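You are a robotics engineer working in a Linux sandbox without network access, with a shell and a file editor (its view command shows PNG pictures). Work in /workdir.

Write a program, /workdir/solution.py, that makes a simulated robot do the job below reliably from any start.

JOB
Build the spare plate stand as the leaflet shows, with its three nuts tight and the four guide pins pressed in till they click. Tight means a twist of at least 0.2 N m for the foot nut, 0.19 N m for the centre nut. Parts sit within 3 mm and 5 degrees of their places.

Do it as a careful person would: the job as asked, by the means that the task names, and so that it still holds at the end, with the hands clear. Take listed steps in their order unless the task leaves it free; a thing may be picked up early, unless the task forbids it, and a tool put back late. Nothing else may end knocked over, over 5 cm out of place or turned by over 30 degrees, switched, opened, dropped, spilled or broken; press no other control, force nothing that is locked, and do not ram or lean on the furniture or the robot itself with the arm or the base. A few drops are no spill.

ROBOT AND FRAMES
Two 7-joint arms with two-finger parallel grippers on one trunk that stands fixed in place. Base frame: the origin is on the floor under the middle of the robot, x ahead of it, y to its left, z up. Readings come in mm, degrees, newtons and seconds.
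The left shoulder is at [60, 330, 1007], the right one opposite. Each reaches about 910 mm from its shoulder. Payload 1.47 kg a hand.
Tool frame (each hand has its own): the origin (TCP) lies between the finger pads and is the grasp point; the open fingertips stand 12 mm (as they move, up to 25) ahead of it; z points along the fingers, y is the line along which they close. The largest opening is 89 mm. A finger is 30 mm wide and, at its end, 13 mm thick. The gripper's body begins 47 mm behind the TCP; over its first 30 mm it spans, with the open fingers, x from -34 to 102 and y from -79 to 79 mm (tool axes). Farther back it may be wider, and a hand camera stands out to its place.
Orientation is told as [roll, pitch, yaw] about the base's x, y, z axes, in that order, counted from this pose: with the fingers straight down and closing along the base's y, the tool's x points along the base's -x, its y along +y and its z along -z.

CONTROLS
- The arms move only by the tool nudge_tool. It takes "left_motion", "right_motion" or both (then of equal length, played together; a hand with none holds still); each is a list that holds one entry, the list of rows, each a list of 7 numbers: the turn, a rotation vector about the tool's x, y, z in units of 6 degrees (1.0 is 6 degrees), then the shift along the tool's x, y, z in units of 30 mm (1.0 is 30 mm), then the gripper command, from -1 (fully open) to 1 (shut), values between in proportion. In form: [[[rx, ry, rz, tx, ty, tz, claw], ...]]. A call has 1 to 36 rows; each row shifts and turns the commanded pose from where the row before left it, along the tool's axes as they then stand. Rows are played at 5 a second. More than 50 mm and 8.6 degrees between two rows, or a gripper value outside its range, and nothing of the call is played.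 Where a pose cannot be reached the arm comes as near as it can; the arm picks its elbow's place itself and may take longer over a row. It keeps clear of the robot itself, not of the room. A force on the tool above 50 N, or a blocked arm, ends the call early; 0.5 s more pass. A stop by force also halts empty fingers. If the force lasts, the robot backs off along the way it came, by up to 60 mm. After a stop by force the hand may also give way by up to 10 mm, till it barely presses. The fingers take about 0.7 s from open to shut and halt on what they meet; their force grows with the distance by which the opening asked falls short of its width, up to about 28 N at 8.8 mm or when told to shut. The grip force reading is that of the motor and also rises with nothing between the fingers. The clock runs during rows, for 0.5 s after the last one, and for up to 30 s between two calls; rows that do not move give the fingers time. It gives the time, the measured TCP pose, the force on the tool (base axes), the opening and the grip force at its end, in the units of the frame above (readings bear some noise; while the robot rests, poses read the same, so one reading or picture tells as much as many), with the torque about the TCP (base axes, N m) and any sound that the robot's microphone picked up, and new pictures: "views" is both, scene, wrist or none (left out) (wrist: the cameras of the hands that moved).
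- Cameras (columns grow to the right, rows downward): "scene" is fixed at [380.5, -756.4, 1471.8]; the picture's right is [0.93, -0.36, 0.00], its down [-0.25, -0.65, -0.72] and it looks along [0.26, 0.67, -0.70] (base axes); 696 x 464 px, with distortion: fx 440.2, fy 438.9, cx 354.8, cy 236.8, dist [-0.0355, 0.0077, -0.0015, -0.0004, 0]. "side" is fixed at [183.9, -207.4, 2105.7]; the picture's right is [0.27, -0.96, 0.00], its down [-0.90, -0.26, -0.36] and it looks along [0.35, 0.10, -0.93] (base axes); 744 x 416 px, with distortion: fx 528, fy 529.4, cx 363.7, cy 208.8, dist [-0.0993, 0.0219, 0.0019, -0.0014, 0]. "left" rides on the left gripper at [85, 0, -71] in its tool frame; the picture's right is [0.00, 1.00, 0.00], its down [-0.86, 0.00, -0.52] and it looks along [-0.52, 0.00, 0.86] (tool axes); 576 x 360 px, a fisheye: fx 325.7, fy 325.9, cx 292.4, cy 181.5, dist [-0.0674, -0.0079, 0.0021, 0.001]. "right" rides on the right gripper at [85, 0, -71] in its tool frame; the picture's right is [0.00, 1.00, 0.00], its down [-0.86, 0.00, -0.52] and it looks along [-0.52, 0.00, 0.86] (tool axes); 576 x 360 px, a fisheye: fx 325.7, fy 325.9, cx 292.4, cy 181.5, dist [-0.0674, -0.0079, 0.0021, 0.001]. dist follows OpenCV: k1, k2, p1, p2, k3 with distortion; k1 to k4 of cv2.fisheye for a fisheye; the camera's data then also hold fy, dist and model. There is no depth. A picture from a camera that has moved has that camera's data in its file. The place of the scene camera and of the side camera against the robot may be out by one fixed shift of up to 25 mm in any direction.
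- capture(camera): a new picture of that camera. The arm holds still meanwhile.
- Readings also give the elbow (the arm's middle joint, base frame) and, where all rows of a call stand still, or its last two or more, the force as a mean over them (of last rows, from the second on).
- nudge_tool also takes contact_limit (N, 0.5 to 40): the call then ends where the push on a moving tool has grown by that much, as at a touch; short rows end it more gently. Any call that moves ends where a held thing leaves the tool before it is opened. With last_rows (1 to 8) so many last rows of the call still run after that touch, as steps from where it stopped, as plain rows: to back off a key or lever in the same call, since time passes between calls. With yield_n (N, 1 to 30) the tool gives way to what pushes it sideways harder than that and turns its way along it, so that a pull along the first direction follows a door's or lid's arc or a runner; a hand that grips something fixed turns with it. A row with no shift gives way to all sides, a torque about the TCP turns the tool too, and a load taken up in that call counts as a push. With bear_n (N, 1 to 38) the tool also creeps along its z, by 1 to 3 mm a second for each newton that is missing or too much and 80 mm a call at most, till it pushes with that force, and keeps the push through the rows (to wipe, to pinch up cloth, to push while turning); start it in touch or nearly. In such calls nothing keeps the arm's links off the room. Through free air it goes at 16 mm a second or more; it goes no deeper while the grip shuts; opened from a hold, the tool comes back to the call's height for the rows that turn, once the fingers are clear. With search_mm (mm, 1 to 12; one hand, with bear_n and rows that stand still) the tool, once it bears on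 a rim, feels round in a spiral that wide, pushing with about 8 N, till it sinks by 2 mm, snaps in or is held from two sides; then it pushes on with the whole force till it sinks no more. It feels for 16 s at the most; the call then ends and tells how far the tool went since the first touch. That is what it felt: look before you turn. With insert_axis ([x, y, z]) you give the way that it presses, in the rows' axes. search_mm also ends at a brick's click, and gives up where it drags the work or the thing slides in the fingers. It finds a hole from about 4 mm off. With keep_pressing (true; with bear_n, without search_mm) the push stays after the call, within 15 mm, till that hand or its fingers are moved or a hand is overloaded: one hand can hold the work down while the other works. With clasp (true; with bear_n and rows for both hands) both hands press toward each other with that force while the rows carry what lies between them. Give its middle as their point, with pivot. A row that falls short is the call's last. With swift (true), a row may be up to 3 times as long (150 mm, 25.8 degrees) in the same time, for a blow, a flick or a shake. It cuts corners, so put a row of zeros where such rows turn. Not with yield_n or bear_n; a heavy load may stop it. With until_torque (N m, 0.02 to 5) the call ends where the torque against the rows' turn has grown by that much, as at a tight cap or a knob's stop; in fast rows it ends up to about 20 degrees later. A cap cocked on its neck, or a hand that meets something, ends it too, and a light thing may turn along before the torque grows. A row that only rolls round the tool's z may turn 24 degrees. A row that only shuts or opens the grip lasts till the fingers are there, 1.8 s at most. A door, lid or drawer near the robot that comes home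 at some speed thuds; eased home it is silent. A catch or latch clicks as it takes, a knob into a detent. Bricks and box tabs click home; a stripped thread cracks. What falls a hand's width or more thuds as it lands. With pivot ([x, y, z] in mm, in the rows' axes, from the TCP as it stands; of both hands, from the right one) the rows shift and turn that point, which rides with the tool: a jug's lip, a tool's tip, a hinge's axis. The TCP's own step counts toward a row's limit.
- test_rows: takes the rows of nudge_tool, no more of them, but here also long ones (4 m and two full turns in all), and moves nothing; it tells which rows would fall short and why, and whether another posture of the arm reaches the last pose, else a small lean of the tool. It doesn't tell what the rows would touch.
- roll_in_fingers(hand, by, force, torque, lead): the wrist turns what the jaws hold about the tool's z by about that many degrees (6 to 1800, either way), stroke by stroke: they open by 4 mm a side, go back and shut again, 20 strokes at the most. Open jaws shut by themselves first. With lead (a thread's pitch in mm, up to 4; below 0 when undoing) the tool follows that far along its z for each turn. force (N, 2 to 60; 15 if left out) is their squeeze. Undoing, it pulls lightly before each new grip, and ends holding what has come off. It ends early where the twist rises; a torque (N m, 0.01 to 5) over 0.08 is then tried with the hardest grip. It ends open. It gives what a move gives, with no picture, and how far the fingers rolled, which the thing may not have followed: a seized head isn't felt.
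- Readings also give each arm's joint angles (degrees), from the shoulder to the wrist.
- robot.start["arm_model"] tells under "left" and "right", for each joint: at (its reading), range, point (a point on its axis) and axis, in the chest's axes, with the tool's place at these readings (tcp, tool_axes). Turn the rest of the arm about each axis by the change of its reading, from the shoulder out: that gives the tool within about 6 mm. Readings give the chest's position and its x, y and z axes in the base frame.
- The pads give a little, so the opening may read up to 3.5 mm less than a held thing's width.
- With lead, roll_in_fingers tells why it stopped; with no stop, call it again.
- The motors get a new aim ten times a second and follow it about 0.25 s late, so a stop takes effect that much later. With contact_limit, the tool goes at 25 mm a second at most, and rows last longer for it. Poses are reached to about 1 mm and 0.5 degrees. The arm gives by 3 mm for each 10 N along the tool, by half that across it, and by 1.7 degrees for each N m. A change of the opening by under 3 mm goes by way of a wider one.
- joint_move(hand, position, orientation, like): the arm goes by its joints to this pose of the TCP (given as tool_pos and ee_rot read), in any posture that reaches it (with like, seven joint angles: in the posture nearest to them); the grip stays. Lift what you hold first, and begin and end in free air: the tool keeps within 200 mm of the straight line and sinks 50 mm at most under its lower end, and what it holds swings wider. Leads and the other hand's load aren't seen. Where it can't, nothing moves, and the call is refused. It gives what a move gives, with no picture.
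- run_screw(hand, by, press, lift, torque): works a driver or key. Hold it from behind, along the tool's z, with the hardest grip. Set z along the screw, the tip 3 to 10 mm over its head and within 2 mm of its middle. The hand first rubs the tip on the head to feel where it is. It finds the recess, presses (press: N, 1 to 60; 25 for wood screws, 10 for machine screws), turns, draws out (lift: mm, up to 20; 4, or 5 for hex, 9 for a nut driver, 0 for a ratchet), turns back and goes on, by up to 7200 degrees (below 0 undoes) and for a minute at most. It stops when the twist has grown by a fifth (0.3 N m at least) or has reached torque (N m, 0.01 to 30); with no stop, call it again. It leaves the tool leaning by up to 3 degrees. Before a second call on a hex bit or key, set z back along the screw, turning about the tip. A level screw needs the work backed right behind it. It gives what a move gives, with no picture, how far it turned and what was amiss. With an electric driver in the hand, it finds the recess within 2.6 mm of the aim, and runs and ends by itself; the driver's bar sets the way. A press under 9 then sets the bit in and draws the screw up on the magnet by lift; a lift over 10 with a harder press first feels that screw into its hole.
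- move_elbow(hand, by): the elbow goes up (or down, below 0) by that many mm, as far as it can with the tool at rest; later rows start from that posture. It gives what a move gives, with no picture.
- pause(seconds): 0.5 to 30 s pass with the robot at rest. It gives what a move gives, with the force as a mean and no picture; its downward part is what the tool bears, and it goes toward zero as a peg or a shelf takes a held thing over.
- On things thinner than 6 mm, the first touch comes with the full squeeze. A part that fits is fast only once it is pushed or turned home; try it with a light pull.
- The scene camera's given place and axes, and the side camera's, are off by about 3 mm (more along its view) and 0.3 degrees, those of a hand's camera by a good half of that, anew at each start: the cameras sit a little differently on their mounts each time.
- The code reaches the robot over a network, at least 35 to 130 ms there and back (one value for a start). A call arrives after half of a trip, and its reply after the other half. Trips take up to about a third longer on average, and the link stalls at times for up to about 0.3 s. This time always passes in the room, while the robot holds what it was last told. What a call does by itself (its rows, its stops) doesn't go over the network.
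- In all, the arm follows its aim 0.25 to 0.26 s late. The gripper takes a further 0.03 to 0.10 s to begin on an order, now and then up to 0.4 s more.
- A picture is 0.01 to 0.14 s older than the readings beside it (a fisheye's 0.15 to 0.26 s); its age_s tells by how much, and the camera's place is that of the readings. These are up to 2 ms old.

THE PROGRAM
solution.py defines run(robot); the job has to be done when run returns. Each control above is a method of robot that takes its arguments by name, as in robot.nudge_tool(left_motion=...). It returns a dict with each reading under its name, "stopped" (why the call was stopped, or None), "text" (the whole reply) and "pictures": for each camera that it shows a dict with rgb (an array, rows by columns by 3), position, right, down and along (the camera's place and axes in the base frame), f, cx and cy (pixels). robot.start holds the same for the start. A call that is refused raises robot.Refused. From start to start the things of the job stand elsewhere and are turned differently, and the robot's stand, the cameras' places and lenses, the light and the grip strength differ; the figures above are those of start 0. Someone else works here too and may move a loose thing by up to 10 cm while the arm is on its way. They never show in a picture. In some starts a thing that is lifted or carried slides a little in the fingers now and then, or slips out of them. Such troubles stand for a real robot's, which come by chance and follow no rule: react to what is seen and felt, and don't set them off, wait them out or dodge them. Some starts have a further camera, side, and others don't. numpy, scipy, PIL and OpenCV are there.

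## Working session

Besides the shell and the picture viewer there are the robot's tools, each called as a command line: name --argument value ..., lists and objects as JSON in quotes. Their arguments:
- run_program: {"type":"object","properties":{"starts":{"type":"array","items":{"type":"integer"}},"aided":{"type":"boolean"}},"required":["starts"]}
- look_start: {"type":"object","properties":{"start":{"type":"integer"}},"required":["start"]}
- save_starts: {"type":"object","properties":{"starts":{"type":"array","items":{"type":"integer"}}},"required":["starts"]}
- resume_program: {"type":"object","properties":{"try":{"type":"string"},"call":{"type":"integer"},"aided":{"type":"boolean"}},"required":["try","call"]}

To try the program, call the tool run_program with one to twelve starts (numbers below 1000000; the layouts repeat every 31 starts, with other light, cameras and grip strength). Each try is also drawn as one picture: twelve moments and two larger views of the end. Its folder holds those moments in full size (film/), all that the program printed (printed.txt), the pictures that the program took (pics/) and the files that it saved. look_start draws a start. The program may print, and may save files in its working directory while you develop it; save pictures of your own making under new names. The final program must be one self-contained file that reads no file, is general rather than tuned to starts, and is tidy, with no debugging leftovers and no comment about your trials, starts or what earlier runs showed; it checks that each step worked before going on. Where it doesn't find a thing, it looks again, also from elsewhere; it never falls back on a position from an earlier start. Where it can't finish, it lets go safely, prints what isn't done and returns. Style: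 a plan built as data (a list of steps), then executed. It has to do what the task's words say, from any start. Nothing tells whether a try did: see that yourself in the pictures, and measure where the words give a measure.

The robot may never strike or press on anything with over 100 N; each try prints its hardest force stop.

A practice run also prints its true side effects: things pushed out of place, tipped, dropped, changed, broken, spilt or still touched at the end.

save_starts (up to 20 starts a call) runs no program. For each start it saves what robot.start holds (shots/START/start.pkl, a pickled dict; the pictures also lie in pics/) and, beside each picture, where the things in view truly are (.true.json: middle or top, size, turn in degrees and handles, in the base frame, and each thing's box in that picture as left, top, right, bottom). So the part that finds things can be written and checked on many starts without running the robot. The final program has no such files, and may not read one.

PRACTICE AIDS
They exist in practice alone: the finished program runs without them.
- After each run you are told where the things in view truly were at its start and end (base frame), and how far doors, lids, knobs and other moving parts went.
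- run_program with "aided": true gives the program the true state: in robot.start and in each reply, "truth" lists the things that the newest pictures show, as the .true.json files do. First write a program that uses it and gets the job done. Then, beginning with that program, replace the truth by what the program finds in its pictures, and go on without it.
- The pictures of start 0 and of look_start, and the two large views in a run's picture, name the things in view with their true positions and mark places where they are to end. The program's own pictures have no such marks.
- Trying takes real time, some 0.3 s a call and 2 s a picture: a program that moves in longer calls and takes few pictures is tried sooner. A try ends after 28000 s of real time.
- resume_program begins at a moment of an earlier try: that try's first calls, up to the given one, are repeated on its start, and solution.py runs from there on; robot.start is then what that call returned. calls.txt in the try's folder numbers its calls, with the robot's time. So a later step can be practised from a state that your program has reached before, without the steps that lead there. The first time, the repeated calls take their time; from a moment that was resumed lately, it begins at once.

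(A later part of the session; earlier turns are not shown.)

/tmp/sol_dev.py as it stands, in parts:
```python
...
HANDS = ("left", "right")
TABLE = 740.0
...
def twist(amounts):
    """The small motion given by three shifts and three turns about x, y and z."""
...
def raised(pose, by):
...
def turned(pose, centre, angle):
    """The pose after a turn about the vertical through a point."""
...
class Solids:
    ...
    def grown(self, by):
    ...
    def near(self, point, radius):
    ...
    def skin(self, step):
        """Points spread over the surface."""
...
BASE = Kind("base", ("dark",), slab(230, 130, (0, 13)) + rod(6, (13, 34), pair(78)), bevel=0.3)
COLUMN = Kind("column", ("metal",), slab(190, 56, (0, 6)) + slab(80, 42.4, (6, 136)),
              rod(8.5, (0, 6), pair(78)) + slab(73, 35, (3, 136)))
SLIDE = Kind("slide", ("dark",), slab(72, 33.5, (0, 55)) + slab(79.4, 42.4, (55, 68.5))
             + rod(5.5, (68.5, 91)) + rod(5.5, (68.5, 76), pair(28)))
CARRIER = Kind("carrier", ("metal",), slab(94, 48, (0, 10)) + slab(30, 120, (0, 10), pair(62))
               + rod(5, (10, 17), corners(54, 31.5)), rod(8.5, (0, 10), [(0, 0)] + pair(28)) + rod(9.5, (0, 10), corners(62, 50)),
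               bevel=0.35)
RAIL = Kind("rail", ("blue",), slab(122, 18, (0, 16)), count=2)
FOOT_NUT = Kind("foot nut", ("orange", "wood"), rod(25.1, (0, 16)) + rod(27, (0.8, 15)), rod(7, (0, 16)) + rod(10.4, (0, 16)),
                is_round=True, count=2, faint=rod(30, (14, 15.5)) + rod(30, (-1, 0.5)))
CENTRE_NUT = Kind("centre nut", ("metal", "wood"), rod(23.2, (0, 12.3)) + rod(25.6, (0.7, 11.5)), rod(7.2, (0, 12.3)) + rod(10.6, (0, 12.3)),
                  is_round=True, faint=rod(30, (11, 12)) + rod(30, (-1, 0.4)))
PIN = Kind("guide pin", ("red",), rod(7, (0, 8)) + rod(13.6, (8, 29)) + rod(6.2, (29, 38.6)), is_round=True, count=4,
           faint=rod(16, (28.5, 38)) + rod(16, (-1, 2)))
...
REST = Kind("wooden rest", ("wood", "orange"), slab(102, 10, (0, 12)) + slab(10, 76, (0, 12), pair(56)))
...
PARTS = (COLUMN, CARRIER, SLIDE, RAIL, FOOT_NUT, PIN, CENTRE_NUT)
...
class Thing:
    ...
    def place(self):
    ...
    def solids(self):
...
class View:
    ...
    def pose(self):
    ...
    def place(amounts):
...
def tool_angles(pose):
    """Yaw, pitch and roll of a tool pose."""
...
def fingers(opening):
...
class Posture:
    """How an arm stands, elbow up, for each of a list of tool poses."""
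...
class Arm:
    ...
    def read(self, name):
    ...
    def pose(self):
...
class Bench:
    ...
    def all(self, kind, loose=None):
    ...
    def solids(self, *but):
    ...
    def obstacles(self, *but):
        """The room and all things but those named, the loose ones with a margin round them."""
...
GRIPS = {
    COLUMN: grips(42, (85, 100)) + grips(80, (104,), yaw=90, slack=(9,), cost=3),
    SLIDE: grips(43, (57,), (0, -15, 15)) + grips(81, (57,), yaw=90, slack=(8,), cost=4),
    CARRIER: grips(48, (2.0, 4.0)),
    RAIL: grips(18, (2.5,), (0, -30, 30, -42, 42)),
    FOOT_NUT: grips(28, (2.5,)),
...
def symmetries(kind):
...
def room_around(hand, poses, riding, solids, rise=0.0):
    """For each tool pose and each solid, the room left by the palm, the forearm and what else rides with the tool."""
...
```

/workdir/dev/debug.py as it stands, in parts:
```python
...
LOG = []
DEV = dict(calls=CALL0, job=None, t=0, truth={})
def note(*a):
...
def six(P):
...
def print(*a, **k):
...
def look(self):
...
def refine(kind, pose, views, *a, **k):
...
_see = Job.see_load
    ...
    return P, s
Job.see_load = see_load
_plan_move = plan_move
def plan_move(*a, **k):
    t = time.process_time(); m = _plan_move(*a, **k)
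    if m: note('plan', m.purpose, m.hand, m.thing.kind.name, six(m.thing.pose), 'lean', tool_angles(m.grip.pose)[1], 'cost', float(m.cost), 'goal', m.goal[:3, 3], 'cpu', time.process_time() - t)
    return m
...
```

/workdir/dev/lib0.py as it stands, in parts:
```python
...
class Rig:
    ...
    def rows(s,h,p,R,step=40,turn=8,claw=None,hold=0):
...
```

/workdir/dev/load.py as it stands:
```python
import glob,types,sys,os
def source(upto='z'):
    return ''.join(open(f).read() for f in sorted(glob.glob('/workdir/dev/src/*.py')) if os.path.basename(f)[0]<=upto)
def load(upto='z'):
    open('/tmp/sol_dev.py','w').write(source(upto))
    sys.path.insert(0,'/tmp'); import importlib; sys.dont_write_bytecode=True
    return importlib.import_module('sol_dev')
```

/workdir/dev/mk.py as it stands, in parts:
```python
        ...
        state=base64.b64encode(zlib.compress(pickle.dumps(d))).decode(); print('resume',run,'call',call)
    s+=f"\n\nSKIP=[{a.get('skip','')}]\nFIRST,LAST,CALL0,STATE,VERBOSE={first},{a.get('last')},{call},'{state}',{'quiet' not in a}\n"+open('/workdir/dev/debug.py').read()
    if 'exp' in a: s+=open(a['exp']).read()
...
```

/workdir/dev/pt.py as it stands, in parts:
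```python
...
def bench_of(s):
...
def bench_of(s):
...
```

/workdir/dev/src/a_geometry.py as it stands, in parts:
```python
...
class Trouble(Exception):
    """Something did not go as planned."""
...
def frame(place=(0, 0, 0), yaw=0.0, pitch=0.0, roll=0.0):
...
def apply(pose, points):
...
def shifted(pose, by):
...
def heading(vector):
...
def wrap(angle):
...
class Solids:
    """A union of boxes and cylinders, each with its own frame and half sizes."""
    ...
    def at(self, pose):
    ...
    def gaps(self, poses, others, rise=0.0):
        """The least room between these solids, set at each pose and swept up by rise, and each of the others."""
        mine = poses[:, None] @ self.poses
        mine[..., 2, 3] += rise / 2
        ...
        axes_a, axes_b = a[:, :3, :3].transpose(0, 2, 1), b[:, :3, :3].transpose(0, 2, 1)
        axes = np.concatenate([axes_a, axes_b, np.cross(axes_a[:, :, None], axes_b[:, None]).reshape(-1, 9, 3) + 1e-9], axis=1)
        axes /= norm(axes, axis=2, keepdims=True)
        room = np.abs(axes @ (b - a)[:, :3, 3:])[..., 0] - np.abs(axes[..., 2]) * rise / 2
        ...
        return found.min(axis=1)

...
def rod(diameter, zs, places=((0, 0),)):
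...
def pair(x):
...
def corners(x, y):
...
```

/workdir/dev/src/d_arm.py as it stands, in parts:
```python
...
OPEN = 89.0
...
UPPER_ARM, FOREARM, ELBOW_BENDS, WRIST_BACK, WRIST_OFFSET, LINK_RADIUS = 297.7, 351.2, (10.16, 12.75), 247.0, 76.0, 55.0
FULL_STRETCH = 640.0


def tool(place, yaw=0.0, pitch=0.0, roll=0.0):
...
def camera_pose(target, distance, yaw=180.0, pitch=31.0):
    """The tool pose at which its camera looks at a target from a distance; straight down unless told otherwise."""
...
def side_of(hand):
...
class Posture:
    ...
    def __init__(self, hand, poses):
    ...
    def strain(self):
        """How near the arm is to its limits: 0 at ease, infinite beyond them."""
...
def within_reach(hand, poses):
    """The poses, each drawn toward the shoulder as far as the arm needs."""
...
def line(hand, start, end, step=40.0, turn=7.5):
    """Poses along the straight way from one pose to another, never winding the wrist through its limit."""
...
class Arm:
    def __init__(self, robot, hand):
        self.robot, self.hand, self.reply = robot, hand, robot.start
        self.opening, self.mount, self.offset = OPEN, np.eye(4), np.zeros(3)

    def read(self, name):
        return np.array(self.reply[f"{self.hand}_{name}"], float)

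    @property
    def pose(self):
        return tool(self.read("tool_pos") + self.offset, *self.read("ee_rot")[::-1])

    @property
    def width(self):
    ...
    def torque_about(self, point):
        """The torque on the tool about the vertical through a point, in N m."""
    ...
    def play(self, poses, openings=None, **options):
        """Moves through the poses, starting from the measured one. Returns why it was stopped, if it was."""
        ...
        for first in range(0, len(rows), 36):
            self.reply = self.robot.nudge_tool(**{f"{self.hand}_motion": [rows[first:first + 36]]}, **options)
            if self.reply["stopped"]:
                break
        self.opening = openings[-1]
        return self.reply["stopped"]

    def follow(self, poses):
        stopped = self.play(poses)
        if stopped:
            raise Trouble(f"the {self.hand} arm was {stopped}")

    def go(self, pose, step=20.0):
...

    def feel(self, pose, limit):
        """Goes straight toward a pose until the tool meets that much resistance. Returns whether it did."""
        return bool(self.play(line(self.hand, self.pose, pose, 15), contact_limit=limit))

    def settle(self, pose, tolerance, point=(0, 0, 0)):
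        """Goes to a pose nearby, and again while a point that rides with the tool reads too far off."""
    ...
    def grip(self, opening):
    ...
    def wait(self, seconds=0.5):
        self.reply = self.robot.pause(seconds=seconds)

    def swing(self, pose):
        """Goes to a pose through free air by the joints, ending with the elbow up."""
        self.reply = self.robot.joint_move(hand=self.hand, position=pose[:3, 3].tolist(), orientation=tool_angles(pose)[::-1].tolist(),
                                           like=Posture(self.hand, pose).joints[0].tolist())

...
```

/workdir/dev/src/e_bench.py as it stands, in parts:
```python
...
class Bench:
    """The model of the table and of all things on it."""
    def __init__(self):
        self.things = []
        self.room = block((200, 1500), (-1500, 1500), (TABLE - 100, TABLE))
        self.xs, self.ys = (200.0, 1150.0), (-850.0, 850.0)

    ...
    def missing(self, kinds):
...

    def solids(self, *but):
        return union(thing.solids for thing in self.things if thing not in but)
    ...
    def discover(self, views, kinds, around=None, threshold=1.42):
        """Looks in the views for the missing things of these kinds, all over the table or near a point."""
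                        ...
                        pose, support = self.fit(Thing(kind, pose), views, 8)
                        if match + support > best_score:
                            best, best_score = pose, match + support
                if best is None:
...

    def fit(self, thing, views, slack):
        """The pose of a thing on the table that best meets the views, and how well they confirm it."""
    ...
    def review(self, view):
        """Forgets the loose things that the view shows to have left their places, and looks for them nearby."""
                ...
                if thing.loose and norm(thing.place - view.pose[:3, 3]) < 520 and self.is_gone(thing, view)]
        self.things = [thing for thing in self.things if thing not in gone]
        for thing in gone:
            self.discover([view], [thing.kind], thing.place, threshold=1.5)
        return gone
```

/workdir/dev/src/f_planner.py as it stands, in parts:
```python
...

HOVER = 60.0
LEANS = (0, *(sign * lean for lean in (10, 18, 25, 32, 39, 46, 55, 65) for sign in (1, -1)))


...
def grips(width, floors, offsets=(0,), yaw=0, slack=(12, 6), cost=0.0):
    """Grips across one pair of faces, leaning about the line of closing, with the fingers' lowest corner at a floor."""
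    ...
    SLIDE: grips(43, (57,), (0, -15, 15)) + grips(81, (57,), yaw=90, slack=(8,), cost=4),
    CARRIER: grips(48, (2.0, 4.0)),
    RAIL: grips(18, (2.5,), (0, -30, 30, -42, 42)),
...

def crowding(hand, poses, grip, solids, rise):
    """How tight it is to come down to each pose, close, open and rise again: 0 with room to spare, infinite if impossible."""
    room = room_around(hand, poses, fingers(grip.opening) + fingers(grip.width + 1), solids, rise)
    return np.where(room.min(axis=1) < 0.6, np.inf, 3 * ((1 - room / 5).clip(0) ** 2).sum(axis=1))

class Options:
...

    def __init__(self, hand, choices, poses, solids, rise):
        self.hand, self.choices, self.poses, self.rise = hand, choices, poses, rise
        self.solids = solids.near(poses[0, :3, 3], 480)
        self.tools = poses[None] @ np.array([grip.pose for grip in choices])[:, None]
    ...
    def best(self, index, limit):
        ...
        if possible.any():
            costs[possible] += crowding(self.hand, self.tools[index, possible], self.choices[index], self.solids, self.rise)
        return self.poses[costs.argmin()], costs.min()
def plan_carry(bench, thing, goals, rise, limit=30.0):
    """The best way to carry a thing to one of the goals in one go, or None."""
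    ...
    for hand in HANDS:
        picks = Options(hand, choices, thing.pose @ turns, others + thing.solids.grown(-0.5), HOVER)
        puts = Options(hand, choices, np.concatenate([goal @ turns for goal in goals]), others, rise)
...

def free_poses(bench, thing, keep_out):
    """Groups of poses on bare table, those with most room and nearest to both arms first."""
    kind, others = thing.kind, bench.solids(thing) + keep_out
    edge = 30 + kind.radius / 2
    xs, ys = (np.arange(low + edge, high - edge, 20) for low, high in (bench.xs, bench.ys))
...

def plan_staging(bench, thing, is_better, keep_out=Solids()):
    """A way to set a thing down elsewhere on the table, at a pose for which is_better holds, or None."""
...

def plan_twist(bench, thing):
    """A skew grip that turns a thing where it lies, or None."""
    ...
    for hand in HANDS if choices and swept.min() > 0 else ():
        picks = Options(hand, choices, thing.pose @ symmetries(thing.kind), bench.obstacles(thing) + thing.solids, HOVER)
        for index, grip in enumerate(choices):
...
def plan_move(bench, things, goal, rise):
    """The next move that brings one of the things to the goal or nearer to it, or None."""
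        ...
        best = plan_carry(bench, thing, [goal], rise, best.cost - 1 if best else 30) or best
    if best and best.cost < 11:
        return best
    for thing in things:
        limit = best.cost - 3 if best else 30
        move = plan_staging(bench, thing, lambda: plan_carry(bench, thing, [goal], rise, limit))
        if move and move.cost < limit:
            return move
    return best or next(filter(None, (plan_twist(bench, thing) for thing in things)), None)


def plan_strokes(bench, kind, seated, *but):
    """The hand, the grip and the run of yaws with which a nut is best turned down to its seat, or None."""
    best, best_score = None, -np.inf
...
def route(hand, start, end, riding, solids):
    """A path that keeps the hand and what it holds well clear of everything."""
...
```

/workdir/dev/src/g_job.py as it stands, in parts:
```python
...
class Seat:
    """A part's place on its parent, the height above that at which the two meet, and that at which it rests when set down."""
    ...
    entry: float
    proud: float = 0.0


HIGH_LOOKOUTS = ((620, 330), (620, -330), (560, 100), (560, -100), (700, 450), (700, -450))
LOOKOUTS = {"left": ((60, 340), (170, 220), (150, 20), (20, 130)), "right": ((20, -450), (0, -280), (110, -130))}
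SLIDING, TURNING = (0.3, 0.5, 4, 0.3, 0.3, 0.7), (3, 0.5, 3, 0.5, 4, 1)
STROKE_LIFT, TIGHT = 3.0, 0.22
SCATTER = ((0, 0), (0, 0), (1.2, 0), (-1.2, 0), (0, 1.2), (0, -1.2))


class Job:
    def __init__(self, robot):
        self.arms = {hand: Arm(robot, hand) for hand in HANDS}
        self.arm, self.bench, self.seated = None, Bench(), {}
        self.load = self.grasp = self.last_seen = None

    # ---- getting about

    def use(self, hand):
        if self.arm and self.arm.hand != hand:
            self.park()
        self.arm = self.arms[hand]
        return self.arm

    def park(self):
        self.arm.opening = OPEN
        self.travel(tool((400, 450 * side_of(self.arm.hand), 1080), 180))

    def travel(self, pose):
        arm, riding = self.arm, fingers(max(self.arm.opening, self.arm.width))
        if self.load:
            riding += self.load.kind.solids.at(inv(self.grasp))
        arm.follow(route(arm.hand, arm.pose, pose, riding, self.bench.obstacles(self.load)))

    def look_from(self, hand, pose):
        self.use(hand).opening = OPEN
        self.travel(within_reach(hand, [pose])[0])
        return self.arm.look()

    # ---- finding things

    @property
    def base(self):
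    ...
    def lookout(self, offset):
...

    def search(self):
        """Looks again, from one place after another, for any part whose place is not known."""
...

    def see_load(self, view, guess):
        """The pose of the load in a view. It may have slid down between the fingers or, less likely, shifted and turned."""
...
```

View /tmp/a.png

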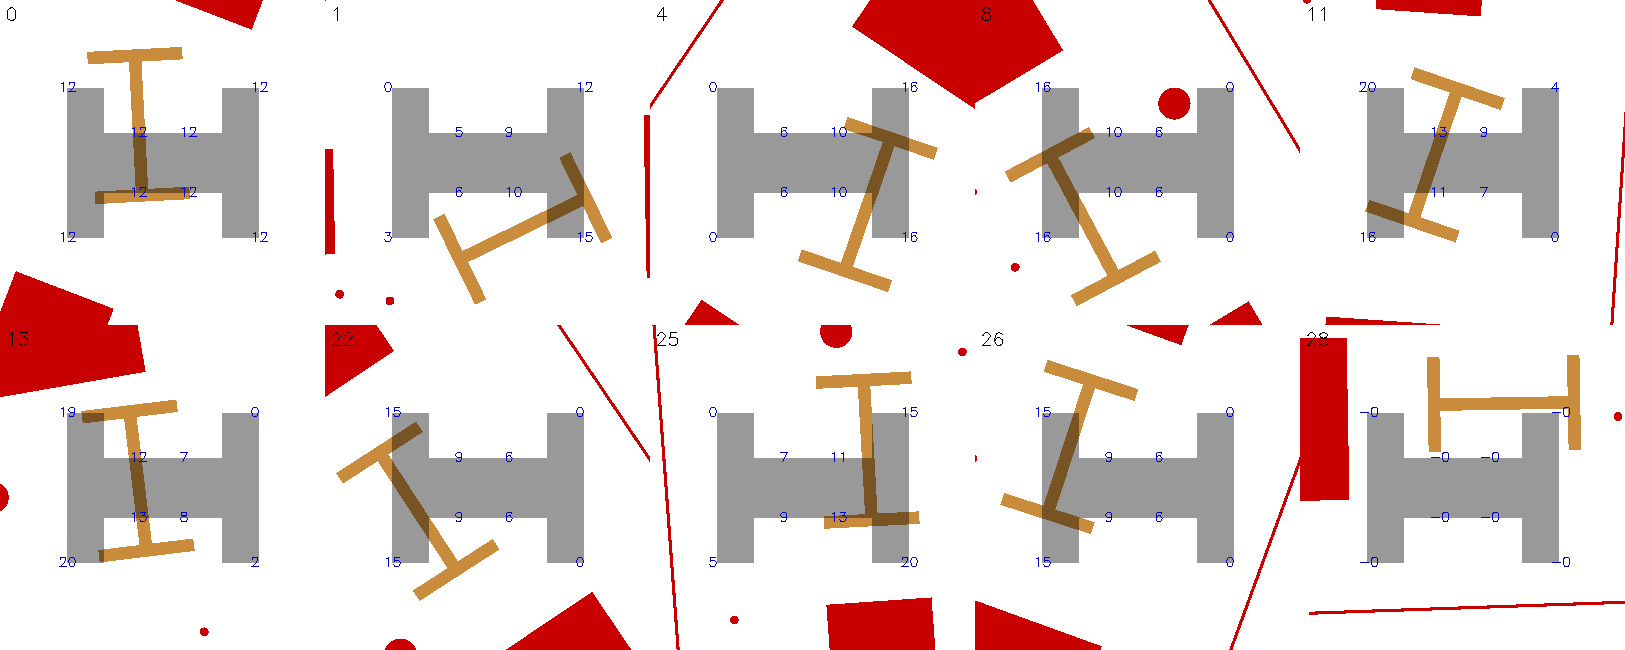

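```bash
cd /workdir; export OMP_NUM_THREADS=1; cat > /tmp/c4.py <<'E'
UPTO='f'; exec(open('/workdir/dev/pt.py').read())
for s in (1,11,13,25):
    b=bench_of(s); c=b.all(CARRIER)[0]
    for g in [g for g in GRIPS[CARRIER] if abs(tool_angles(g.pose)[1])<1]:
        P=(c.pose@g.pose)[None]
        print(s,g.pose[2,3],g.opening,[ (n,room_around('right',P,fingers(g.opening)+fingers(g.width+1),S,60).min().round(1)) for n,S in (('self',c.solids.grown(-.5)),('rest',b.all(REST)[0].solids),('room',b.room),('oth',b.obstacles(c)))],Posture('right',c.pose@symmetries(CARRIER)@g.pose).strain)
E
python /tmp/c4.py
```

```text
1 24.954545454545453 60 [('self', np.float64(-0.3)), ('rest', np.float64(9.0)), ('room', np.float64(7.6)), ('oth', np.float64(7.6))] [0.2 0.2]
1 24.954545454545453 54 [('self', np.float64(-0.3)), ('rest', np.float64(11.7)), ('room', np.float64(7.6)), ('oth', np.float64(7.6))] [0.2 0.2]
1 26.954545454545453 60 [('self', np.float64(-0.3)), ('rest', np.float64(9.2)), ('room', np.float64(9.6)), ('oth', np.float64(9.2))] [0.2 0.2]
1 26.954545454545453 54 [('self', np.float64(-0.3)), ('rest', np.float64(11.8)), ('room', np.float64(9.6)), ('oth', np.float64(9.6))] [0.2 0.2]
11 24.954545454545453 60 [('self', np.float64(-1.1)), ('rest', np.float64(2.1)), ('room', np.float64(9.3)), ('oth', np.float64(2.1))] [inf  0.]
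11 24.954545454545453 54 [('self', np.float64(-1.1)), ('rest', np.float64(2.1)), ('room', np.float64(9.3)), ('oth', np.float64(2.1))] [inf  0.]
11 26.954545454545453 60 [('self', np.float64(-1.1)), ('rest', np.float64(4.1)), ('room', np.float64(11.3)), ('oth', np.float64(4.1))] [inf  0.]
11 26.954545454545453 54 [('self', np.float64(-1.1)), ('rest', np.float64(4.1)), ('room', np.float64(11.3)), ('oth', np.float64(4.1))] [inf  0.]
13 24.954545454545453 60 [('self', np.float64(0.1)), ('rest', np.float64(1.2)), ('room', np.float64(10.0)), ('oth', np.float64(1.2))] [0.1 inf]
13 24.954545454545453 54 [('self', np.float64(0.1)), ('rest', np.float64(1.5)), ('room', np.float64(10.0)), ('oth', np.float64(1.5))] [0.1 inf]
13 26.954545454545453 60 [('self', np.float64(0.1)), ('rest', np.float64(3.2)), ('room', np.float64(12.0)), ('oth', np.float64(3.2))] [0.1 inf]
13 26.954545454545453 54 [('self', np.float64(0.1)), ('rest', np.float64(2.1)), ('room', np.float64(12.0)), ('oth', np.float64(2.1))] [0.1 inf]
25 24.954545454545453 60 [('self', np.float64(-1.6)), ('rest', np.float64(2.0)), ('room', np.float64(9.1)), ('oth', np.float64(2.0))] [ 0. inf]
25 24.954545454545453 54 [('self', np.float64(-1.6)), ('rest', np.float64(2.0)), ('room', np.float64(9.1)), ('oth', np.float64(2.0))] [ 0. inf]
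25 26.954545454545453 60 [('self', np.float64(-1.6)), ('rest', np.float64(4.0)), ('room', np.float64(11.1)), ('oth', np.float64(4.0))] [ 0. inf]
25 26.954545454545453 54 [('self', np.float64(-1.6)), ('rest', np.float64(4.0)), ('room', np.float64(11.1)), ('oth', np.float64(4.0))] [ 0. inf]
```

```bash
cd /workdir; cp -r dev/src dev/src_bak1; python - <<'E'
def sub(p,a,b):
    s=open('dev/src/'+p).read(); assert s.count(a)==1,(p,a,s.count(a)); open('dev/src/'+p,'w').write(s.replace(a,b))
# exact sweep axes
sub('a_geometry.py','''        axes = np.concatenate([axes_a, axes_b, np.cross(axes_a[:, :, None], axes_b[:, None]).reshape(-1, 9, 3) + 1e-9], axis=1)
''','''        both = np.concatenate([axes_a, axes_b], axis=1)
        axes = np.concatenate([both, np.cross(both, (0, 0, 1)), np.cross(axes_a[:, :, None], axes_b[:, None]).reshape(-1, 9, 3)], axis=1) + 1e-9
''')
# arm
sub('d_arm.py','''        self.opening, self.mount, self.offset = OPEN, np.eye(4), np.zeros(3)
''','''        self.opening, self.mount, self.offset = OPEN, np.eye(4), np.zeros(3)
        self.clicks = 0

    def call(self, control, **arguments):
        try:
            self.reply = getattr(self.robot, control)(**arguments)
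        except self.robot.Refused as refusal:
            raise Trouble(f"a move of the {self.hand} arm was refused: {refusal}") from None
        self.clicks += any(line.startswith("heard") and ("snap" in line or "click" in line) for line in self.reply["text"].splitlines())
''')
sub('d_arm.py','''            self.reply = self.robot.nudge_tool(**{f"{self.hand}_motion": [rows[first:first + 36]]}, **options)
''','''            self.call("nudge_tool", **{f"{self.hand}_motion": [rows[first:first + 36]]}, **options)
''')
sub('d_arm.py','''        self.opening = openings[-1]
        return self.reply["stopped"]

    def follow(self, poses):
        stopped = self.play(poses)
''','''        self.opening = openings[-1]
        if "left the tool" in (self.reply["stopped"] or ""):
            raise Trouble(f"the part slipped out of the {self.hand} hand")
        return self.reply["stopped"]

    def follow(self, poses, openings=None):
        stopped = self.play(poses, openings)
''')
sub('d_arm.py','''    def feel(self, pose, limit):
        """Goes straight toward a pose until the tool meets that much resistance. Returns whether it did."""
        return bool(self.play(line(self.hand, self.pose, pose, 15), contact_limit=limit))
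''','''    def feel(self, pose, limit, step=15.0):
        """Goes straight toward a pose until the tool meets that much resistance. Returns whether it did."""
        return bool(self.play(line(self.hand, self.pose, pose, step), contact_limit=limit))

    def ease(self):
        """Gives way to what pushes on the tool, so that nothing is left under strain."""
        if norm(self.force) > 2.5:
            self.play([shifted(self.pose, self.force * GIVE)])
''')
sub('d_arm.py','FULL_STRETCH = 640.0\n','FULL_STRETCH = 640.0\nGIVE = np.array([0.2, 0.2, 0.3])\n')
sub('d_arm.py','self.reply = self.robot.pause(seconds=seconds)','self.call("pause", seconds=seconds)')
sub('d_arm.py','''        self.reply = self.robot.joint_move(hand=self.hand, position=pose[:3, 3].tolist(), orientation=tool_angles(pose)[::-1].tolist(),
                                           like=Posture(self.hand, pose).joints[0].tolist())''','''        self.call("joint_move", hand=self.hand, position=pose[:3, 3].tolist(), orientation=tool_angles(pose)[::-1].tolist(),
                  like=Posture(self.hand, pose).joints[0].tolist())''')
# bench
sub('e_bench.py','''                        if match + support > best_score:
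''','''                        if match + support > best_score and self.is_free(kind, pose):
''')
sub('e_bench.py','''    def fit(self, thing, views, slack):''','''    def is_free(self, kind, pose):
        """Whether a thing could lie at this pose without sharing its room with another."""
        return np.mean(self.solids().distance(apply(pose, kind.skin)) < 0.5) < 0.3

    def move_stand(self, thing, pose):
        """Takes a new sighting of one piece of the stand for a move of all of it."""
        change = frame(pose[:3, 3] * (1, 1, 0), heading(pose[:3, 0])) @ inv(frame(thing.place * (1, 1, 0), heading(thing.pose[:3, 0])))
        for piece in self.things:
            if piece.kind in (BASE, *PARTS) and not piece.loose:
                piece.pose = change @ piece.pose
        thing.pose = pose

    def fit(self, thing, views, slack):''')
# planner
sub('f_planner.py','''def crowding(hand, poses, grip, solids, rise):
    """How tight it is to come down to each pose, close, open and rise again: 0 with room to spare, infinite if impossible."""
    room = room_around(hand, poses, fingers(grip.opening) + fingers(grip.width + 1), solids, rise)
''','''def crowding(hand, poses, grip, solids, rise, own=Solids()):
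    """How tight it is to come down to each pose, close, open and rise again: 0 with room to spare, infinite if impossible."""
    room = np.concatenate([room_around(hand, poses, fingers(grip.opening) + fingers(grip.width + 1), solids, rise),
                           room_around(hand, poses, fingers(grip.opening), own.grown(-0.5), rise)], axis=1)
''')
sub('f_planner.py','''    def __init__(self, hand, choices, poses, solids, rise):
        self.hand, self.choices, self.poses, self.rise = hand, choices, poses, rise
''','''    def __init__(self, hand, choices, poses, solids, rise, own=Solids()):
        self.hand, self.choices, self.poses, self.rise, self.own = hand, choices, poses, rise, own
''')
sub('f_planner.py','self.choices[index], self.solids, self.rise)','self.choices[index], self.solids, self.rise, self.own)')
sub('f_planner.py','others + thing.solids.grown(-0.5), HOVER)','others, HOVER, thing.solids)')
sub('f_planner.py','bench.obstacles(thing) + thing.solids, HOVER)','bench.obstacles(thing), HOVER, thing.solids)')
sub('f_planner.py','CARRIER: grips(48, (2.0, 4.0)),','CARRIER: grips(48, (2.0, 4.0), (0, -20, 20)),')
s=open('dev/src/f_planner.py').read()
a=s.index('def plan_staging'); b=s.index('def plan_twist')
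s=s[:a]+'''def plan_staging(bench, thing, works, limit=30.0):
    """The best way to set a thing down elsewhere on the table so that works() then holds, or None."""
    start, best = thing.pose, None
    for poses in free_poses(bench, thing):
        move = plan_carry(bench, thing, poses, HOVER, best.cost - 2 if best else limit)
        if move:
            thing.pose = move.goal
            best = replace(move, purpose="stage") if works() else best
            thing.pose = start
    return best


def plan_clearing(bench, places, works, *but):
    """A way to move aside one loose part near one of the places so that works() then holds, or None."""
    def distance(thing):
        return thing.solids.distance(places).min()

    for thing in sorted(bench.things, key=distance):
        if thing.loose and thing.kind in PARTS and thing not in but and distance(thing) < 250:
            bench.things.remove(thing)
            helps = works()
            bench.things.append(thing)
            move = helps and plan_staging(bench, thing, works)
            if move:
                return move
    return None


'''+s[b:]
s=s.replace('''def free_poses(bench, thing, keep_out):
    """Groups of poses on bare table, those with most room and nearest to both arms first."""
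    kind, others = thing.kind, bench.solids(thing) + keep_out
''','''def free_poses(bench, thing):
    """Groups of poses on bare table, those with most room and nearest to both arms first."""
    kind, others = thing.kind, bench.solids(thing)
    if kind.height > 50:
        others += SWING.at(bench.all(BASE)[0].pose)
''').replace('HOVER = 60.0\n','HOVER = 60.0\nSWING = rod(220, (0, 50), pair(178))\n')
s=s.replace('''        limit = best.cost - 3 if best else 30
        move = plan_staging(bench, thing, lambda: plan_carry(bench, thing, [goal], rise, limit))
        if move and move.cost < limit:
            return move
''','''        limit = best.cost - 3 if best else 30

        def works():
            return plan_carry(bench, thing, [goal], rise, limit)

        move = plan_staging(bench, thing, works, limit) or plan_clearing(bench, [thing.place, goal[:3, 3]], works, thing)
        if move:
            return move
''')
open('dev/src/f_planner.py','w').write(s)
E
cat > dev/p1.py <<'E'
UPTO='f'; exec(open('/workdir/dev/pt.py').read())
SE=[(COLUMN,(0,0,13),21),(FOOT_NUT,(78,0,19),15),(FOOT_NUT,(-78,0,19),15),(SLIDE,(0,0,94),55),(CARRIER,(0,0,162),23),(CENTRE_NUT,(0,0,172),13),(RAIL,(0,31.5,172),7),(RAIL,(0,-31.5,172),7)]+[(PIN,(x,y,164),8) for x,y in corners(62,50)]
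for s in map(int,sys.argv[1:]):
    b=bench_of(s); B=b.all(BASE)[0].pose; t0=time.time(); out=''
    for k,o,e in SE:
        goal=B@frame(o); tag=f' {k.name[:3]}:'
        if k is FOOT_NUT and o[0]>0:
            def arc():
                return min((st[2]-st[3] if st else 0) for st in (plan_strokes(b,k,B@frame((x,0,19))) for x in (78,-78)))
            if arc()<50:
                m=plan_clearing(b,apply(B,[(78,0,19),(-78,0,19)]),lambda:arc()>=50); out+=f'({arc():.0f} '+(f'{m.thing.kind.name} {m.cost:.0f} {m.goal[:2,3]-B[:2,3]}' if m else 'NONE')+')'
                if m: m.thing.pose=m.goal
        for it in range(4):
            m=plan_move(b,b.all(k,True),goal,e+20)
            if not m: t=b.all(k,True)[0]; out+=tag+'NONE'; break
            t=m.thing; pit=tool_angles(m.grip.pose)[1]
            if m.purpose!='fit' or abs(pit)>33 or m.cost>8: out+=f'{tag}{m.hand[0]}{pit:.0f}'+('x' if m.grip.width>75 else '')+f'/{m.cost:.0f}'
            if m.purpose=='fit': break
            out+='>'+m.purpose+' '+t.kind.name+str(m.goal[:2,3])+'>'
            t.pose=m.goal if m.purpose=='stage' else t.pose@frame(yaw=wrap(2*tool_angles(m.grip.pose)[0])/2)
        t.pose=goal; t.loose=False
        if 'nut' in k.name:
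            st=plan_strokes(b,k,t.pose,t); out+='[NONE]' if not st else f'[{st[0][0]}{tool_angles(st[1].pose)[1]:.0f} {st[2]-st[3]:.0f}]'
    print(s,out,f'{time.time()-t0:.0f}s',flush=True)
E
export OMP_NUM_THREADS=1; (python dev/p1.py $(seq 0 15) > /tmp/pa.txt 2>&1 &) ; sleep 3; python dev/p1.py $(seq 16 30) > /tmp/pb.txt 2>&1; sleep 30; cat /tmp/pa.txt /tmp/pb.txt
```

```text
0 (0 slide 1 [202.5 132.5])[r-25 60][l-25 50][r0 120] 9s
1 [r-25 60][l-25 50][r0 120] 4s
2 [r-25 50][l39 60][l0 120] 4s
3 [r-25 60] foo:l46/6[l-25 60][l0 120] 6s
4 [r-25 60] foo:l46/6[l-25 60] sli:l55x/6>twist slide[917. 188.]> sli:l46/6[r0 120] 4s
5  col:l-46/6(0 slide 1 [162.5  12.5])[r-25 50][l-25 70][l0 120] 8s
6 (0 slide 0 [122.5 -27.5])[l-25 70][l-25 60][r0 120] 8s
7 (40 slide 0 [122.5  32.5])[r-25 60][l-25 50][r0 120] rai:l32x/3>twist rail[845.  67.]> 11s
8  col:l-39/4[r-25 60][r-25 50][r0 120] 5s
9 (0 slide 0 [202.5 192.5])[l-25 70][r-25 60][r0 120] 8s
10 (40 slide 0 [162.5  72.5])[r-25 60][r-25 70][r0 120] 13s
11 [l-25 60][r-25 60][r0 120] 8s
12 (0 slide 1 [162.5  -7.5])[r-25 60][l-25 50] cen:l65/10[r0 120] 11s
13 (0 slide 1 [182.5  -7.5])[r-25 50][l-25 60][r0 120] 11s
14 [r-25 60][r-25 70][r0 120] 5s
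15 [r-25 60][l39 60][r0 120] 7s
16 [r-25 70][r-25 60][r0 120] 5s
17 [r-25 50][l-25 60][r0 120] 5s
18 [l-25 70][l-25 60][r0 120] 4s
19 (0 slide 0 [142.5  72.5])[r-25 60] foo:l10/0>stage slide[732.5 117.5]>[r-25 70][r0 120] 31s
20 [r-25 60][r-25 70][r0 120] 5s
21 [r-25 70][r-25 60][r0 120] 7s
22  col:l39/4[r-25 60][l-25 50][r0 120] 4s
23 (40 slide 0 [202.5 132.5])[r-25 60][l-25 50][r0 120] 8s
24 [r-25 60][l-25 60] sli:l-46/6[r0 120] 6s
25 (0 slide 0 [142.5  -7.5])[r-25 50][l-25 60][r0 120] 9s
26  col:r46/6(40 slide 0 [-77.5 352.5])[r-25 60][l-25 50][r0 120] 9s
27 [r-25 60][l39 60][r0 120] 5s
28 [r-25 50][l39 60][r0 120] 5s
29 (0 slide 1 [182.5 252.5])[r-25 60][l-25 60][r0 120] rai:l39x/4>twist rail[861. 112.]> 9s
30 [l-25 70][r-25 60][r0 120] 4s
```

```bash
cd /workdir; python - <<'E'
def sub(p,a,b):
    s=open('dev/src/'+p).read(); assert s.count(a)==1,(p,a,s.count(a)); open('dev/src/'+p,'w').write(s.replace(a,b))
sub('d_arm.py','''any(line.startswith("heard") and ("snap" in line or "click" in line) for line in self.reply["text"].splitlines())''','''any(sound in self.reply["text"].partition("heard:")[2] for sound in ("snap", "click"))''')
sub('f_planner.py','best.cost < 11','best.cost < 9')
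sub('e_bench.py','''        self.things = []
''','''        self.things, self.last_seen = [], {}
''')
sub('e_bench.py','''    def solids(self, *but):''','''    def forget(self, thing):
        self.things.remove(thing)
        self.last_seen[thing.kind] = np.append(thing.place[:2], TABLE)

    def solids(self, *but):''')
sub('e_bench.py','''        self.things = [thing for thing in self.things if thing not in gone]
        for thing in gone:
''','''        for thing in gone:
            self.forget(thing)
        for thing in gone:
''')
s=open('dev/src/g_job.py').read()
head=s[:s.index('HIGH_LOOKOUTS')]
find=s[s.index('    # ---- finding things'):s.index('    def search(self)')]
new=head+'''HIGH_LOOKOUTS = ((620, 330), (620, -330), (560, 100), (560, -100), (700, 450), (700, -450))
LOOKOUTS = {"left": ((60, 340), (170, 220), (150, 20), (20, 130)), "right": ((20, -450), (0, -280), (110, -130))}
CLOSE, WIDE = (6, 4, 3, 2, 2), (12, 8, 5, 3, 2, 2)
SLIDING, TURNING = (0.3, 0.5, 4, 0.3, 0.3, 0.7), (3, 0.5, 3, 0.5, 4, 1)
SCATTER = ((0, 0), (0, 0), (1.5, 0), (-1.5, 0), (0, 1.5), (0, -1.5))
STROKE_LIFT = 3.0


class Job:
    def __init__(self, robot):
        self.arms = {hand: Arm(robot, hand) for hand in HANDS}
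        self.arm, self.bench, self.seated = None, Bench(), {}
        self.load = self.move = self.origin = self.grasp = self.usual_grasp = self.usual_support = None

    # ---- getting about

    def use(self, hand):
        if self.arm and self.arm.hand != hand:
            self.park()
        self.arm = self.arms[hand]
        return self.arm

    def park(self):
        self.travel(tool((400, 450 * side_of(self.arm.hand), 1080), 180), OPEN)

    def travel(self, pose, opening=0.0):
        """Takes the hand to a pose by a clear path, changing its opening only once it is under way."""
        arm, riding = self.arm, fingers(self.arm.width)
        riding += self.load.kind.solids.at(inv(self.grasp)) if self.load else fingers(opening)
        path = route(arm.hand, arm.pose, pose, riding, self.bench.obstacles(self.load))
        early = min(2, len(path) - 1)
        arm.follow(path, [arm.opening] * early + [opening] * (len(path) - early))

    def look_from(self, hand, pose):
        self.use(hand)
        self.travel(within_reach(hand, [pose])[0], OPEN)
        return self.arm.look()

'''+find+'''    def viewpoints(self):
        """Hands and poses to look from: first over the places where missing parts were last seen, then all round."""
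        for kind in self.bench.missing(PARTS):
            if kind in self.bench.last_seen:
                for offset in ((0, 60, 0), (0, -60, 0)):
                    yield self.arm.hand, camera_pose(self.bench.last_seen[kind] + offset, 400)
        places = [(hand, self.lookout(offset)) for hand, offsets in LOOKOUTS.items() for offset in offsets]
        yield from sorted(places, key=lambda place: (place[0] != self.arm.hand, norm(place[1] - self.arm.pose)))

    def search(self):
        """Looks again, from one place after another, for any part whose place is not known."""
        views = []
        for hand, pose in self.viewpoints():
            if not self.bench.missing(PARTS):
                return
            views.append(self.look_from(hand, pose))
            self.bench.review(views[-1])
            self.bench.discover(views, self.bench.missing(PARTS))

    def sight_stand(self, piece, view):
        """Brings the stand's place up to date from a view of one of its pieces."""
        pose, support = refine(piece.kind, piece.pose, [view], self.bench.solids(piece), (1.5, 1.5, 0.2, 0.05, 0.05, 1), CLOSE)
        if support < 0.45:
            raise Trouble(f"the {piece.kind.name} is not where it was")
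        self.bench.move_stand(piece, pose)

    # ---- picking up

    def still_there(self, thing, view):
        """Fits a part afresh to a view, and tells whether it lies where the plan took it to be."""
        pose, support = self.bench.fit(thing, [view], 6)
        if support < 0.5:
            self.bench.forget(thing)
            return False
        shift, thing.pose = np.abs(apply(pose, thing.kind.skin) - apply(thing.pose, thing.kind.skin)).max(), pose
        return shift < 4

    def approach(self, move):
        """Brings the open hand round the part. Returns False if things are no longer as the plan took them to be."""
        thing, arm = move.thing, self.use(move.hand)
        self.travel(raised(thing.pose @ move.held, HOVER), move.grip.opening)
        view = arm.look()
        if self.bench.review(view) or not self.still_there(thing, view):
            return False
        for height in (HOVER / 2, 4):
            if arm.feel(raised(thing.pose @ move.held, height), 8):
                raise Trouble(f"the hand met something on its way down to the {thing.kind.name}")
        if not self.still_there(thing, arm.look()):
            self.withdraw()
            return False
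        arm.settle(thing.pose @ move.held, 1.0)
        return True

    def take(self, move):
        """Shuts the hand on the part, sees how it sits between the fingers and lifts it a little."""
        thing, arm = move.thing, self.arm
        arm.grip(0)
        view = arm.look()
        miss = inv(move.held) @ inv(thing.pose) @ arm.pose
        guess = arm.pose @ inv(move.held @ frame(miss[:3, 3] * (1, 0, 1), pitch=math.degrees(math.asin(miss[0, 2]))))
        freedom = (1.5, 0.5, 1 if thing.kind is CARRIER else 0.3, 0.3, 0.7, 0 if thing.kind.is_round else 1)
        thing.pose, support = refine(thing.kind, guess, [view], self.bench.solids(thing), freedom, WIDE, self.pivot())
        if support < 0.5 or not -3.5 < arm.width - move.grip.width < 2.5:
            arm.grip(move.grip.opening)
            self.bench.forget(thing)
            raise Trouble(f"the fingers did not get a proper hold of the {thing.kind.name}")
        self.load, self.move, self.origin, self.usual_support = thing, move, thing.pose, support
        self.grasp = self.usual_grasp = inv(thing.pose) @ arm.pose
        arm.go(raised(arm.pose, 25), 12)

    def pivot(self):
        """The level frame between the finger pads, about whose y axis a held part may turn."""
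        return frame(apply(self.arm.pose, (0, 0, 15)), tool_angles(self.arm.pose)[0])

    def see_load(self, view):
        """Finds how the load sits in the hand. It may have slid down between the fingers or, less likely, turned."""
        thing, pose, pivot = self.load, self.arm.pose, self.pivot()
        others, falls = self.bench.solids(thing), np.arange(0, min(thing.kind.height / 2, 50) + 6, 5)
        trials = [((0, 0, -fall, 0, 0, 0), SLIDING) for fall in falls]
        trials += [((ahead, 0, -fall, 0, pitch, 0), TURNING) for pitch in (0, 8, -8, 16, -16, 26, -26)
                   for ahead, fall in ((0, 0), (0, -5), (0, 7), (4, 2), (-4, 2))]
        best = -1
        for index, (change, freedom) in enumerate(trials):
            guess = pivot @ twist(change) @ inv(pivot) @ pose @ inv(self.usual_grasp)
            found, support = refine(thing.kind, guess, [view], others, freedom, WIDE, pivot)
            if support > best + 0.04:
                best, thing.pose, changed = support, found, index > 0
            if best > self.usual_support - 0.12:
                break
        if best < 0.45:
            raise Trouble(f"the {thing.kind.name} has shifted too far in the hand")
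        self.grasp = inv(thing.pose) @ pose
        if changed:
            self.usual_grasp = self.grasp
        return best

    # ---- setting down

    def withdraw(self):
        """Rises until the fingertips are above whatever stands between them."""
        arm = self.arm
        points = self.bench.solids().near(arm.pose[:3, 3], 50).skin(8)
        tops = points[norm(points[:, :2] - arm.pose[:2, 3], axis=1) < 50, 2]
        arm.go(raised(arm.pose, np.clip(tops.max(initial=0) + 40 - arm.pose[2, 3], 30, 110)))

    def let_go(self):
        arm = self.arm
        arm.ease()
        self.load.pose, self.load = arm.pose @ inv(self.grasp), None
        arm.grip(self.move.grip.opening)
        self.withdraw()

    def set_down(self, goal):
        arm = self.arm
        self.travel(raised(goal, 25) @ self.grasp)
        self.see_load(arm.look())
        arm.go(raised(goal, 8) @ self.grasp)
        arm.feel(raised(goal, -4) @ self.grasp, 3, 4)
        thing = self.load
        self.let_go()
        thing.pose = goal
        self.still_there(thing, arm.look())

    def set_in(self, seat):
        """Lines the load up with its seat by sight and lowers it by feel, trying a little aside if it meets the rim."""
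        arm, thing, parent = self.arm, self.load, self.parent_of(seat)
        inside = inv(parent.pose) @ self.move.goal

        def over(height, offset=(0, 0)):
            return shifted(parent.pose @ inside, self.pivot()[:3, :3] @ (*offset, height)) @ self.grasp

        def height():
            return (arm.pose @ inv(self.grasp) - parent.pose @ inside)[2, 3]

        def take_aim():
            view = arm.look()
            self.see_load(view)
            self.sight_stand(parent, view)

        self.travel(over(seat.entry + 22))
        take_aim()
        for offset in SCATTER:
            arm.go(over(seat.entry + 9))
            take_aim()
            arm.settle(over(seat.entry + 4, offset), 0.6, inv(self.grasp)[:3, 3])
            arm.feel(over(max(seat.entry - 7, seat.proud - 2), offset), 4, 3)
            note("height", height())
            before = seat.entry - 2
            while seat.proud + 1 < height() < before - 0.5:
                before = height()
                arm.feel(raised(arm.pose, seat.proud - 3 - before), 9)
                note("height", height())
                if height() > seat.proud + 1:
                    arm.play([shifted(arm.pose, arm.force * GIVE * (1, 1, 0))])
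            if height() < seat.proud + 2 and (thing.kind is not PIN or self.press_home()):
                self.let_go()
                return self.confirm(thing, seat, parent.pose @ inside)
            arm.go(raised(arm.pose, max(seat.entry + 9 - height(), 3)), 10)
        raise Trouble(f"the {thing.kind.name} does not go into its place")

    def press_home(self):
        """Pushes the held pin down until it clicks. If nothing is heard, tries with a light pull whether it is fast."""
        arm, clicks = self.arm, self.arm.clicks
        arm.feel(raised(arm.pose, -12), 17, 3)
        note("pressed", arm.clicks - clicks)
        arm.ease()
        return arm.clicks > clicks or arm.feel(raised(arm.pose, 5), 4, 2)

    def confirm(self, thing, seat, place):
        """Checks by sight that a part which was let go sits in its seat."""
        expected = raised(place, 0 if thing.kind is PIN else seat.proud)
        pose, support = refine(thing.kind, expected, [self.arm.look()], self.bench.solids(thing), (1, 1, 0.5, 0.3, 0.3, 1), CLOSE)
        if support < 0.5 or np.abs(apply(pose, thing.kind.skin) - apply(expected, thing.kind.skin)).max() > 3:
            self.bench.forget(thing)
            raise Trouble(f"the {thing.kind.name} is not seen in its place")
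        thing.pose, thing.loose, self.seated[seat] = expected, False, thing
        thing.pose[:2] = (frame(pose[:3, 3], heading(pose[:3, 0]) - heading(expected[:3, 0])) @ frame(-expected[:3, 3]) @ expected)[:2]

    def carry_out(self, move, seat=None):
        if not self.approach(move):
            return
        if move.purpose == "twist":
            self.arm.grip(0)
            self.arm.grip(OPEN)
            self.withdraw()
            self.bench.forget(move.thing)
            return
        self.take(move)
        if move.purpose == "fit":
            self.set_in(seat)
        else:
            self.set_down(move.goal)

    def recover(self):
        """After trouble: puts back what the hand still holds and gets clear."""
        arm = self.arm
        arm.ease()
        if self.load and arm.width < 4:
            self.load.pose = arm.pose @ inv(self.grasp)
            self.bench.forget(self.load)
            note("DROP", self.load.kind.name, six(self.load.pose), [(t["name"], t["centre"], t["tilt"], t["foot_top_z"]) for t in (arm.look(), DEV["truth"])[1] or [] if t["name"].split()[-1] == self.load.kind.name.split()[-1]])
            self.load = None
        if self.load:
            arm.go(raised(arm.pose, 15))
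            self.set_down(self.origin)
        else:
            self.withdraw()

    # ---- the steps

    def parent_of(self, seat):
        return self.bench.all(seat.parent)[0]

    def place_of(self, seat):
        return self.parent_of(seat).pose @ frame(seat.place)

    def fit(self, seat):
        for _ in range(8):
            self.search()
            move = plan_move(self.bench, self.bench.all(seat.kind, loose=True), self.place_of(seat), seat.entry + 20)
            if move is None:
                raise Trouble(f"no {seat.kind.name} can be reached")
            self.carry_out(move, seat)
            if seat in self.seated:
                return
        raise Trouble(f"the {seat.kind.name} is still not in its place")

    def make_room(self, *seats):
        """Moves aside a part that stands where the hand must swing to turn these nuts."""
        def roomy():
            strokes = [plan_strokes(self.bench, seat.kind, self.place_of(seat), self.seated.get(seat)) for seat in seats]
            return all(stroke and stroke[2] - stroke[3] > 45 for stroke in strokes)

        for _ in range(4):
            self.search()
            move = not roomy() and plan_clearing(self.bench, [self.place_of(seat)[:3, 3] for seat in seats], roomy)
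            if not move:
                return
            self.carry_out(move)

    def tighten(self, seat):
        """Turns a nut down stroke by stroke. Once it resists, goes on in small steps until the twist reads high enough."""
        self.make_room(seat)
        nut = self.seated[seat]
        strokes = plan_strokes(self.bench, seat.kind, self.place_of(seat), nut)
        if strokes is None:
            raise Trouble(f"there is no room to turn the {seat.kind.name}")
        hand, grip, first, last = strokes
        arm = self.use(hand)

        def sweep(start, end, step):
            return [frame(self.place_of(seat)[:3, 3] + (0, 0, STROKE_LIFT), yaw) @ grip.pose
                    for yaw in np.linspace(start, end, math.ceil(abs(start - end) / step) + 1)]

        self.travel(raised(sweep(first, last, 8)[0], 25), grip.opening)
        self.sight_stand(self.parent_of(seat), arm.look())
        stroke, axis = sweep(first, last, 8), self.place_of(seat)[:3, 3]
        if arm.feel(stroke[0], 8):
            raise Trouble(f"the hand met something on its way down to the {seat.kind.name}")
        turns, resists, firm = 0.0, False, 0
        while firm < 3:
            if turns > seat.proud + 4:
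                raise Trouble(f"the {seat.kind.name} does not get tight")
            if resists:
                arm.grip(0)
                twists = []
                for pose in sweep(first, last, 5)[1:13]:
                    arm.go(pose)
                    twists.append(arm.torque_about(axis))
                note("twists", turns, np.array(twists))
                firm, resists = firm + sum(twist > seat.torque + 0.02 for twist in twists), max(twists) > 0.15
            else:
                resists = arm.play(stroke[:1] + stroke, [grip.opening] + [0] * len(stroke), until_torque=0.22)
                resists = resists or arm.torque_about(axis) > 0.12 or turns > seat.proud + 1
            here = first + wrap(tool_angles(arm.pose)[0] - first)
            turns += max(first - here, 10) / 360
            back = [arm.pose] + (sweep(here, first, 8)[1:] if firm < 3 else [])
            arm.follow(back, [grip.opening] * len(back))
        nut.pose = self.place_of(seat)
        self.withdraw()
        pose, support = refine(nut.kind, nut.pose, [arm.look()], self.bench.solids(nut), (1, 1, 3, 0, 0, 0), WIDE)


COLUMN_SEAT = Seat(COLUMN, BASE, (0, 0, 13), 21)
FOOT_NUT_SEATS = [Seat(FOOT_NUT, BASE, (x, y, 19), 15, 6, 0.2) for x, y in pair(78)]
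SLIDE_SEAT = Seat(SLIDE, COLUMN, (0, 0, 81), 55)
CARRIER_SEAT = Seat(CARRIER, SLIDE, (0, 0, 68), 23)
CENTRE_NUT_SEAT = Seat(CENTRE_NUT, SLIDE, (0, 0, 78), 13, 5, 0.19)
RAIL_SEATS = [Seat(RAIL, CARRIER, (0, y, 10), 7) for y in (31.5, -31.5)]
PIN_SEATS = [Seat(PIN, CARRIER, (x, y, 2), 8, 4) for x, y in corners(62, 50)]

PLAN = [
    ("find the base", Job.find_base),
    ("find the parts", Job.survey),
    ("set the column on the base", Job.fit, COLUMN_SEAT),
    ("make room for the foot nuts", Job.make_room, *FOOT_NUT_SEATS),
    ("put on the first foot nut", Job.fit, FOOT_NUT_SEATS[0]),
    ("tighten the first foot nut", Job.tighten, FOOT_NUT_SEATS[0]),
    ("put on the second foot nut", Job.fit, FOOT_NUT_SEATS[1]),
    ("tighten the second foot nut", Job.tighten, FOOT_NUT_SEATS[1]),
    ("put the slide in the column", Job.fit, SLIDE_SEAT),
    ("lay the carrier on the slide", Job.fit, CARRIER_SEAT),
    ("put on the centre nut", Job.fit, CENTRE_NUT_SEAT),
    ("tighten the centre nut", Job.tighten, CENTRE_NUT_SEAT),
    *((f"lay rail {number}", Job.fit, seat) for number, seat in enumerate(RAIL_SEATS, 1)),
    *((f"press in guide pin {number}", Job.fit, seat) for number, seat in enumerate(PIN_SEATS, 1)),
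    ("take the hands away", Job.park),
]


def run(robot):
    job = Job(robot)
    for title, action, *details in PLAN:
        for _ in range(4):
            try:
                action(job, *details)
                break
            except Trouble as trouble:
                print(f"{title}: {trouble}")
                job.recover()
        else:
            return
'''
new=new.replace('''    proud: float = 0.0
''','''    proud: float = 0.0
    torque: float = 0.0
''')
open('dev/src/g_job.py','w').write(new)
d=open('dev/debug.py').read()
a=d.index('def see_load('); b=d.index('Job.see_load = see_load')
d=d[:a]+'''def see_load(self, view):
    guess = self.arm.pose @ inv(self.usual_grasp); ref = frame(guess[:3, 3], tool_angles(self.arm.pose)[0]); s = -1.0
    try:
        s = _see(self, view); return s
    finally:
        P = self.load.pose
        tr = [(t['centre'], t['yaw'], t['tilt']) for t in DEV['truth'] or [] if t['name'].split()[-1] == self.load.kind.name.split()[-1] and norm(np.array(t['centre']) - apply(P, (0, 0, self.load.kind.height / 2))) < 45]
        note('load', self.load.kind.name, 'change', six(inv(ref) @ P @ inv(guess) @ ref), 'sup', float(s), 'mid', apply(P, (0, 0, self.load.kind.height / 2)), *tr)
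        LOG[-1].setdefault('fits', []).append((self.load.kind.name, guess.copy(), P.copy(), s, 'load'))
'''+d[b:]
d=d.replace("'goal', m.goal[:3, 3], 'cpu'","'goal', m.goal[:3, 3], 'cpu'")
open('dev/debug.py','w').write(d)
E
python dev/mk.py quiet
```

```text
(no output)
```

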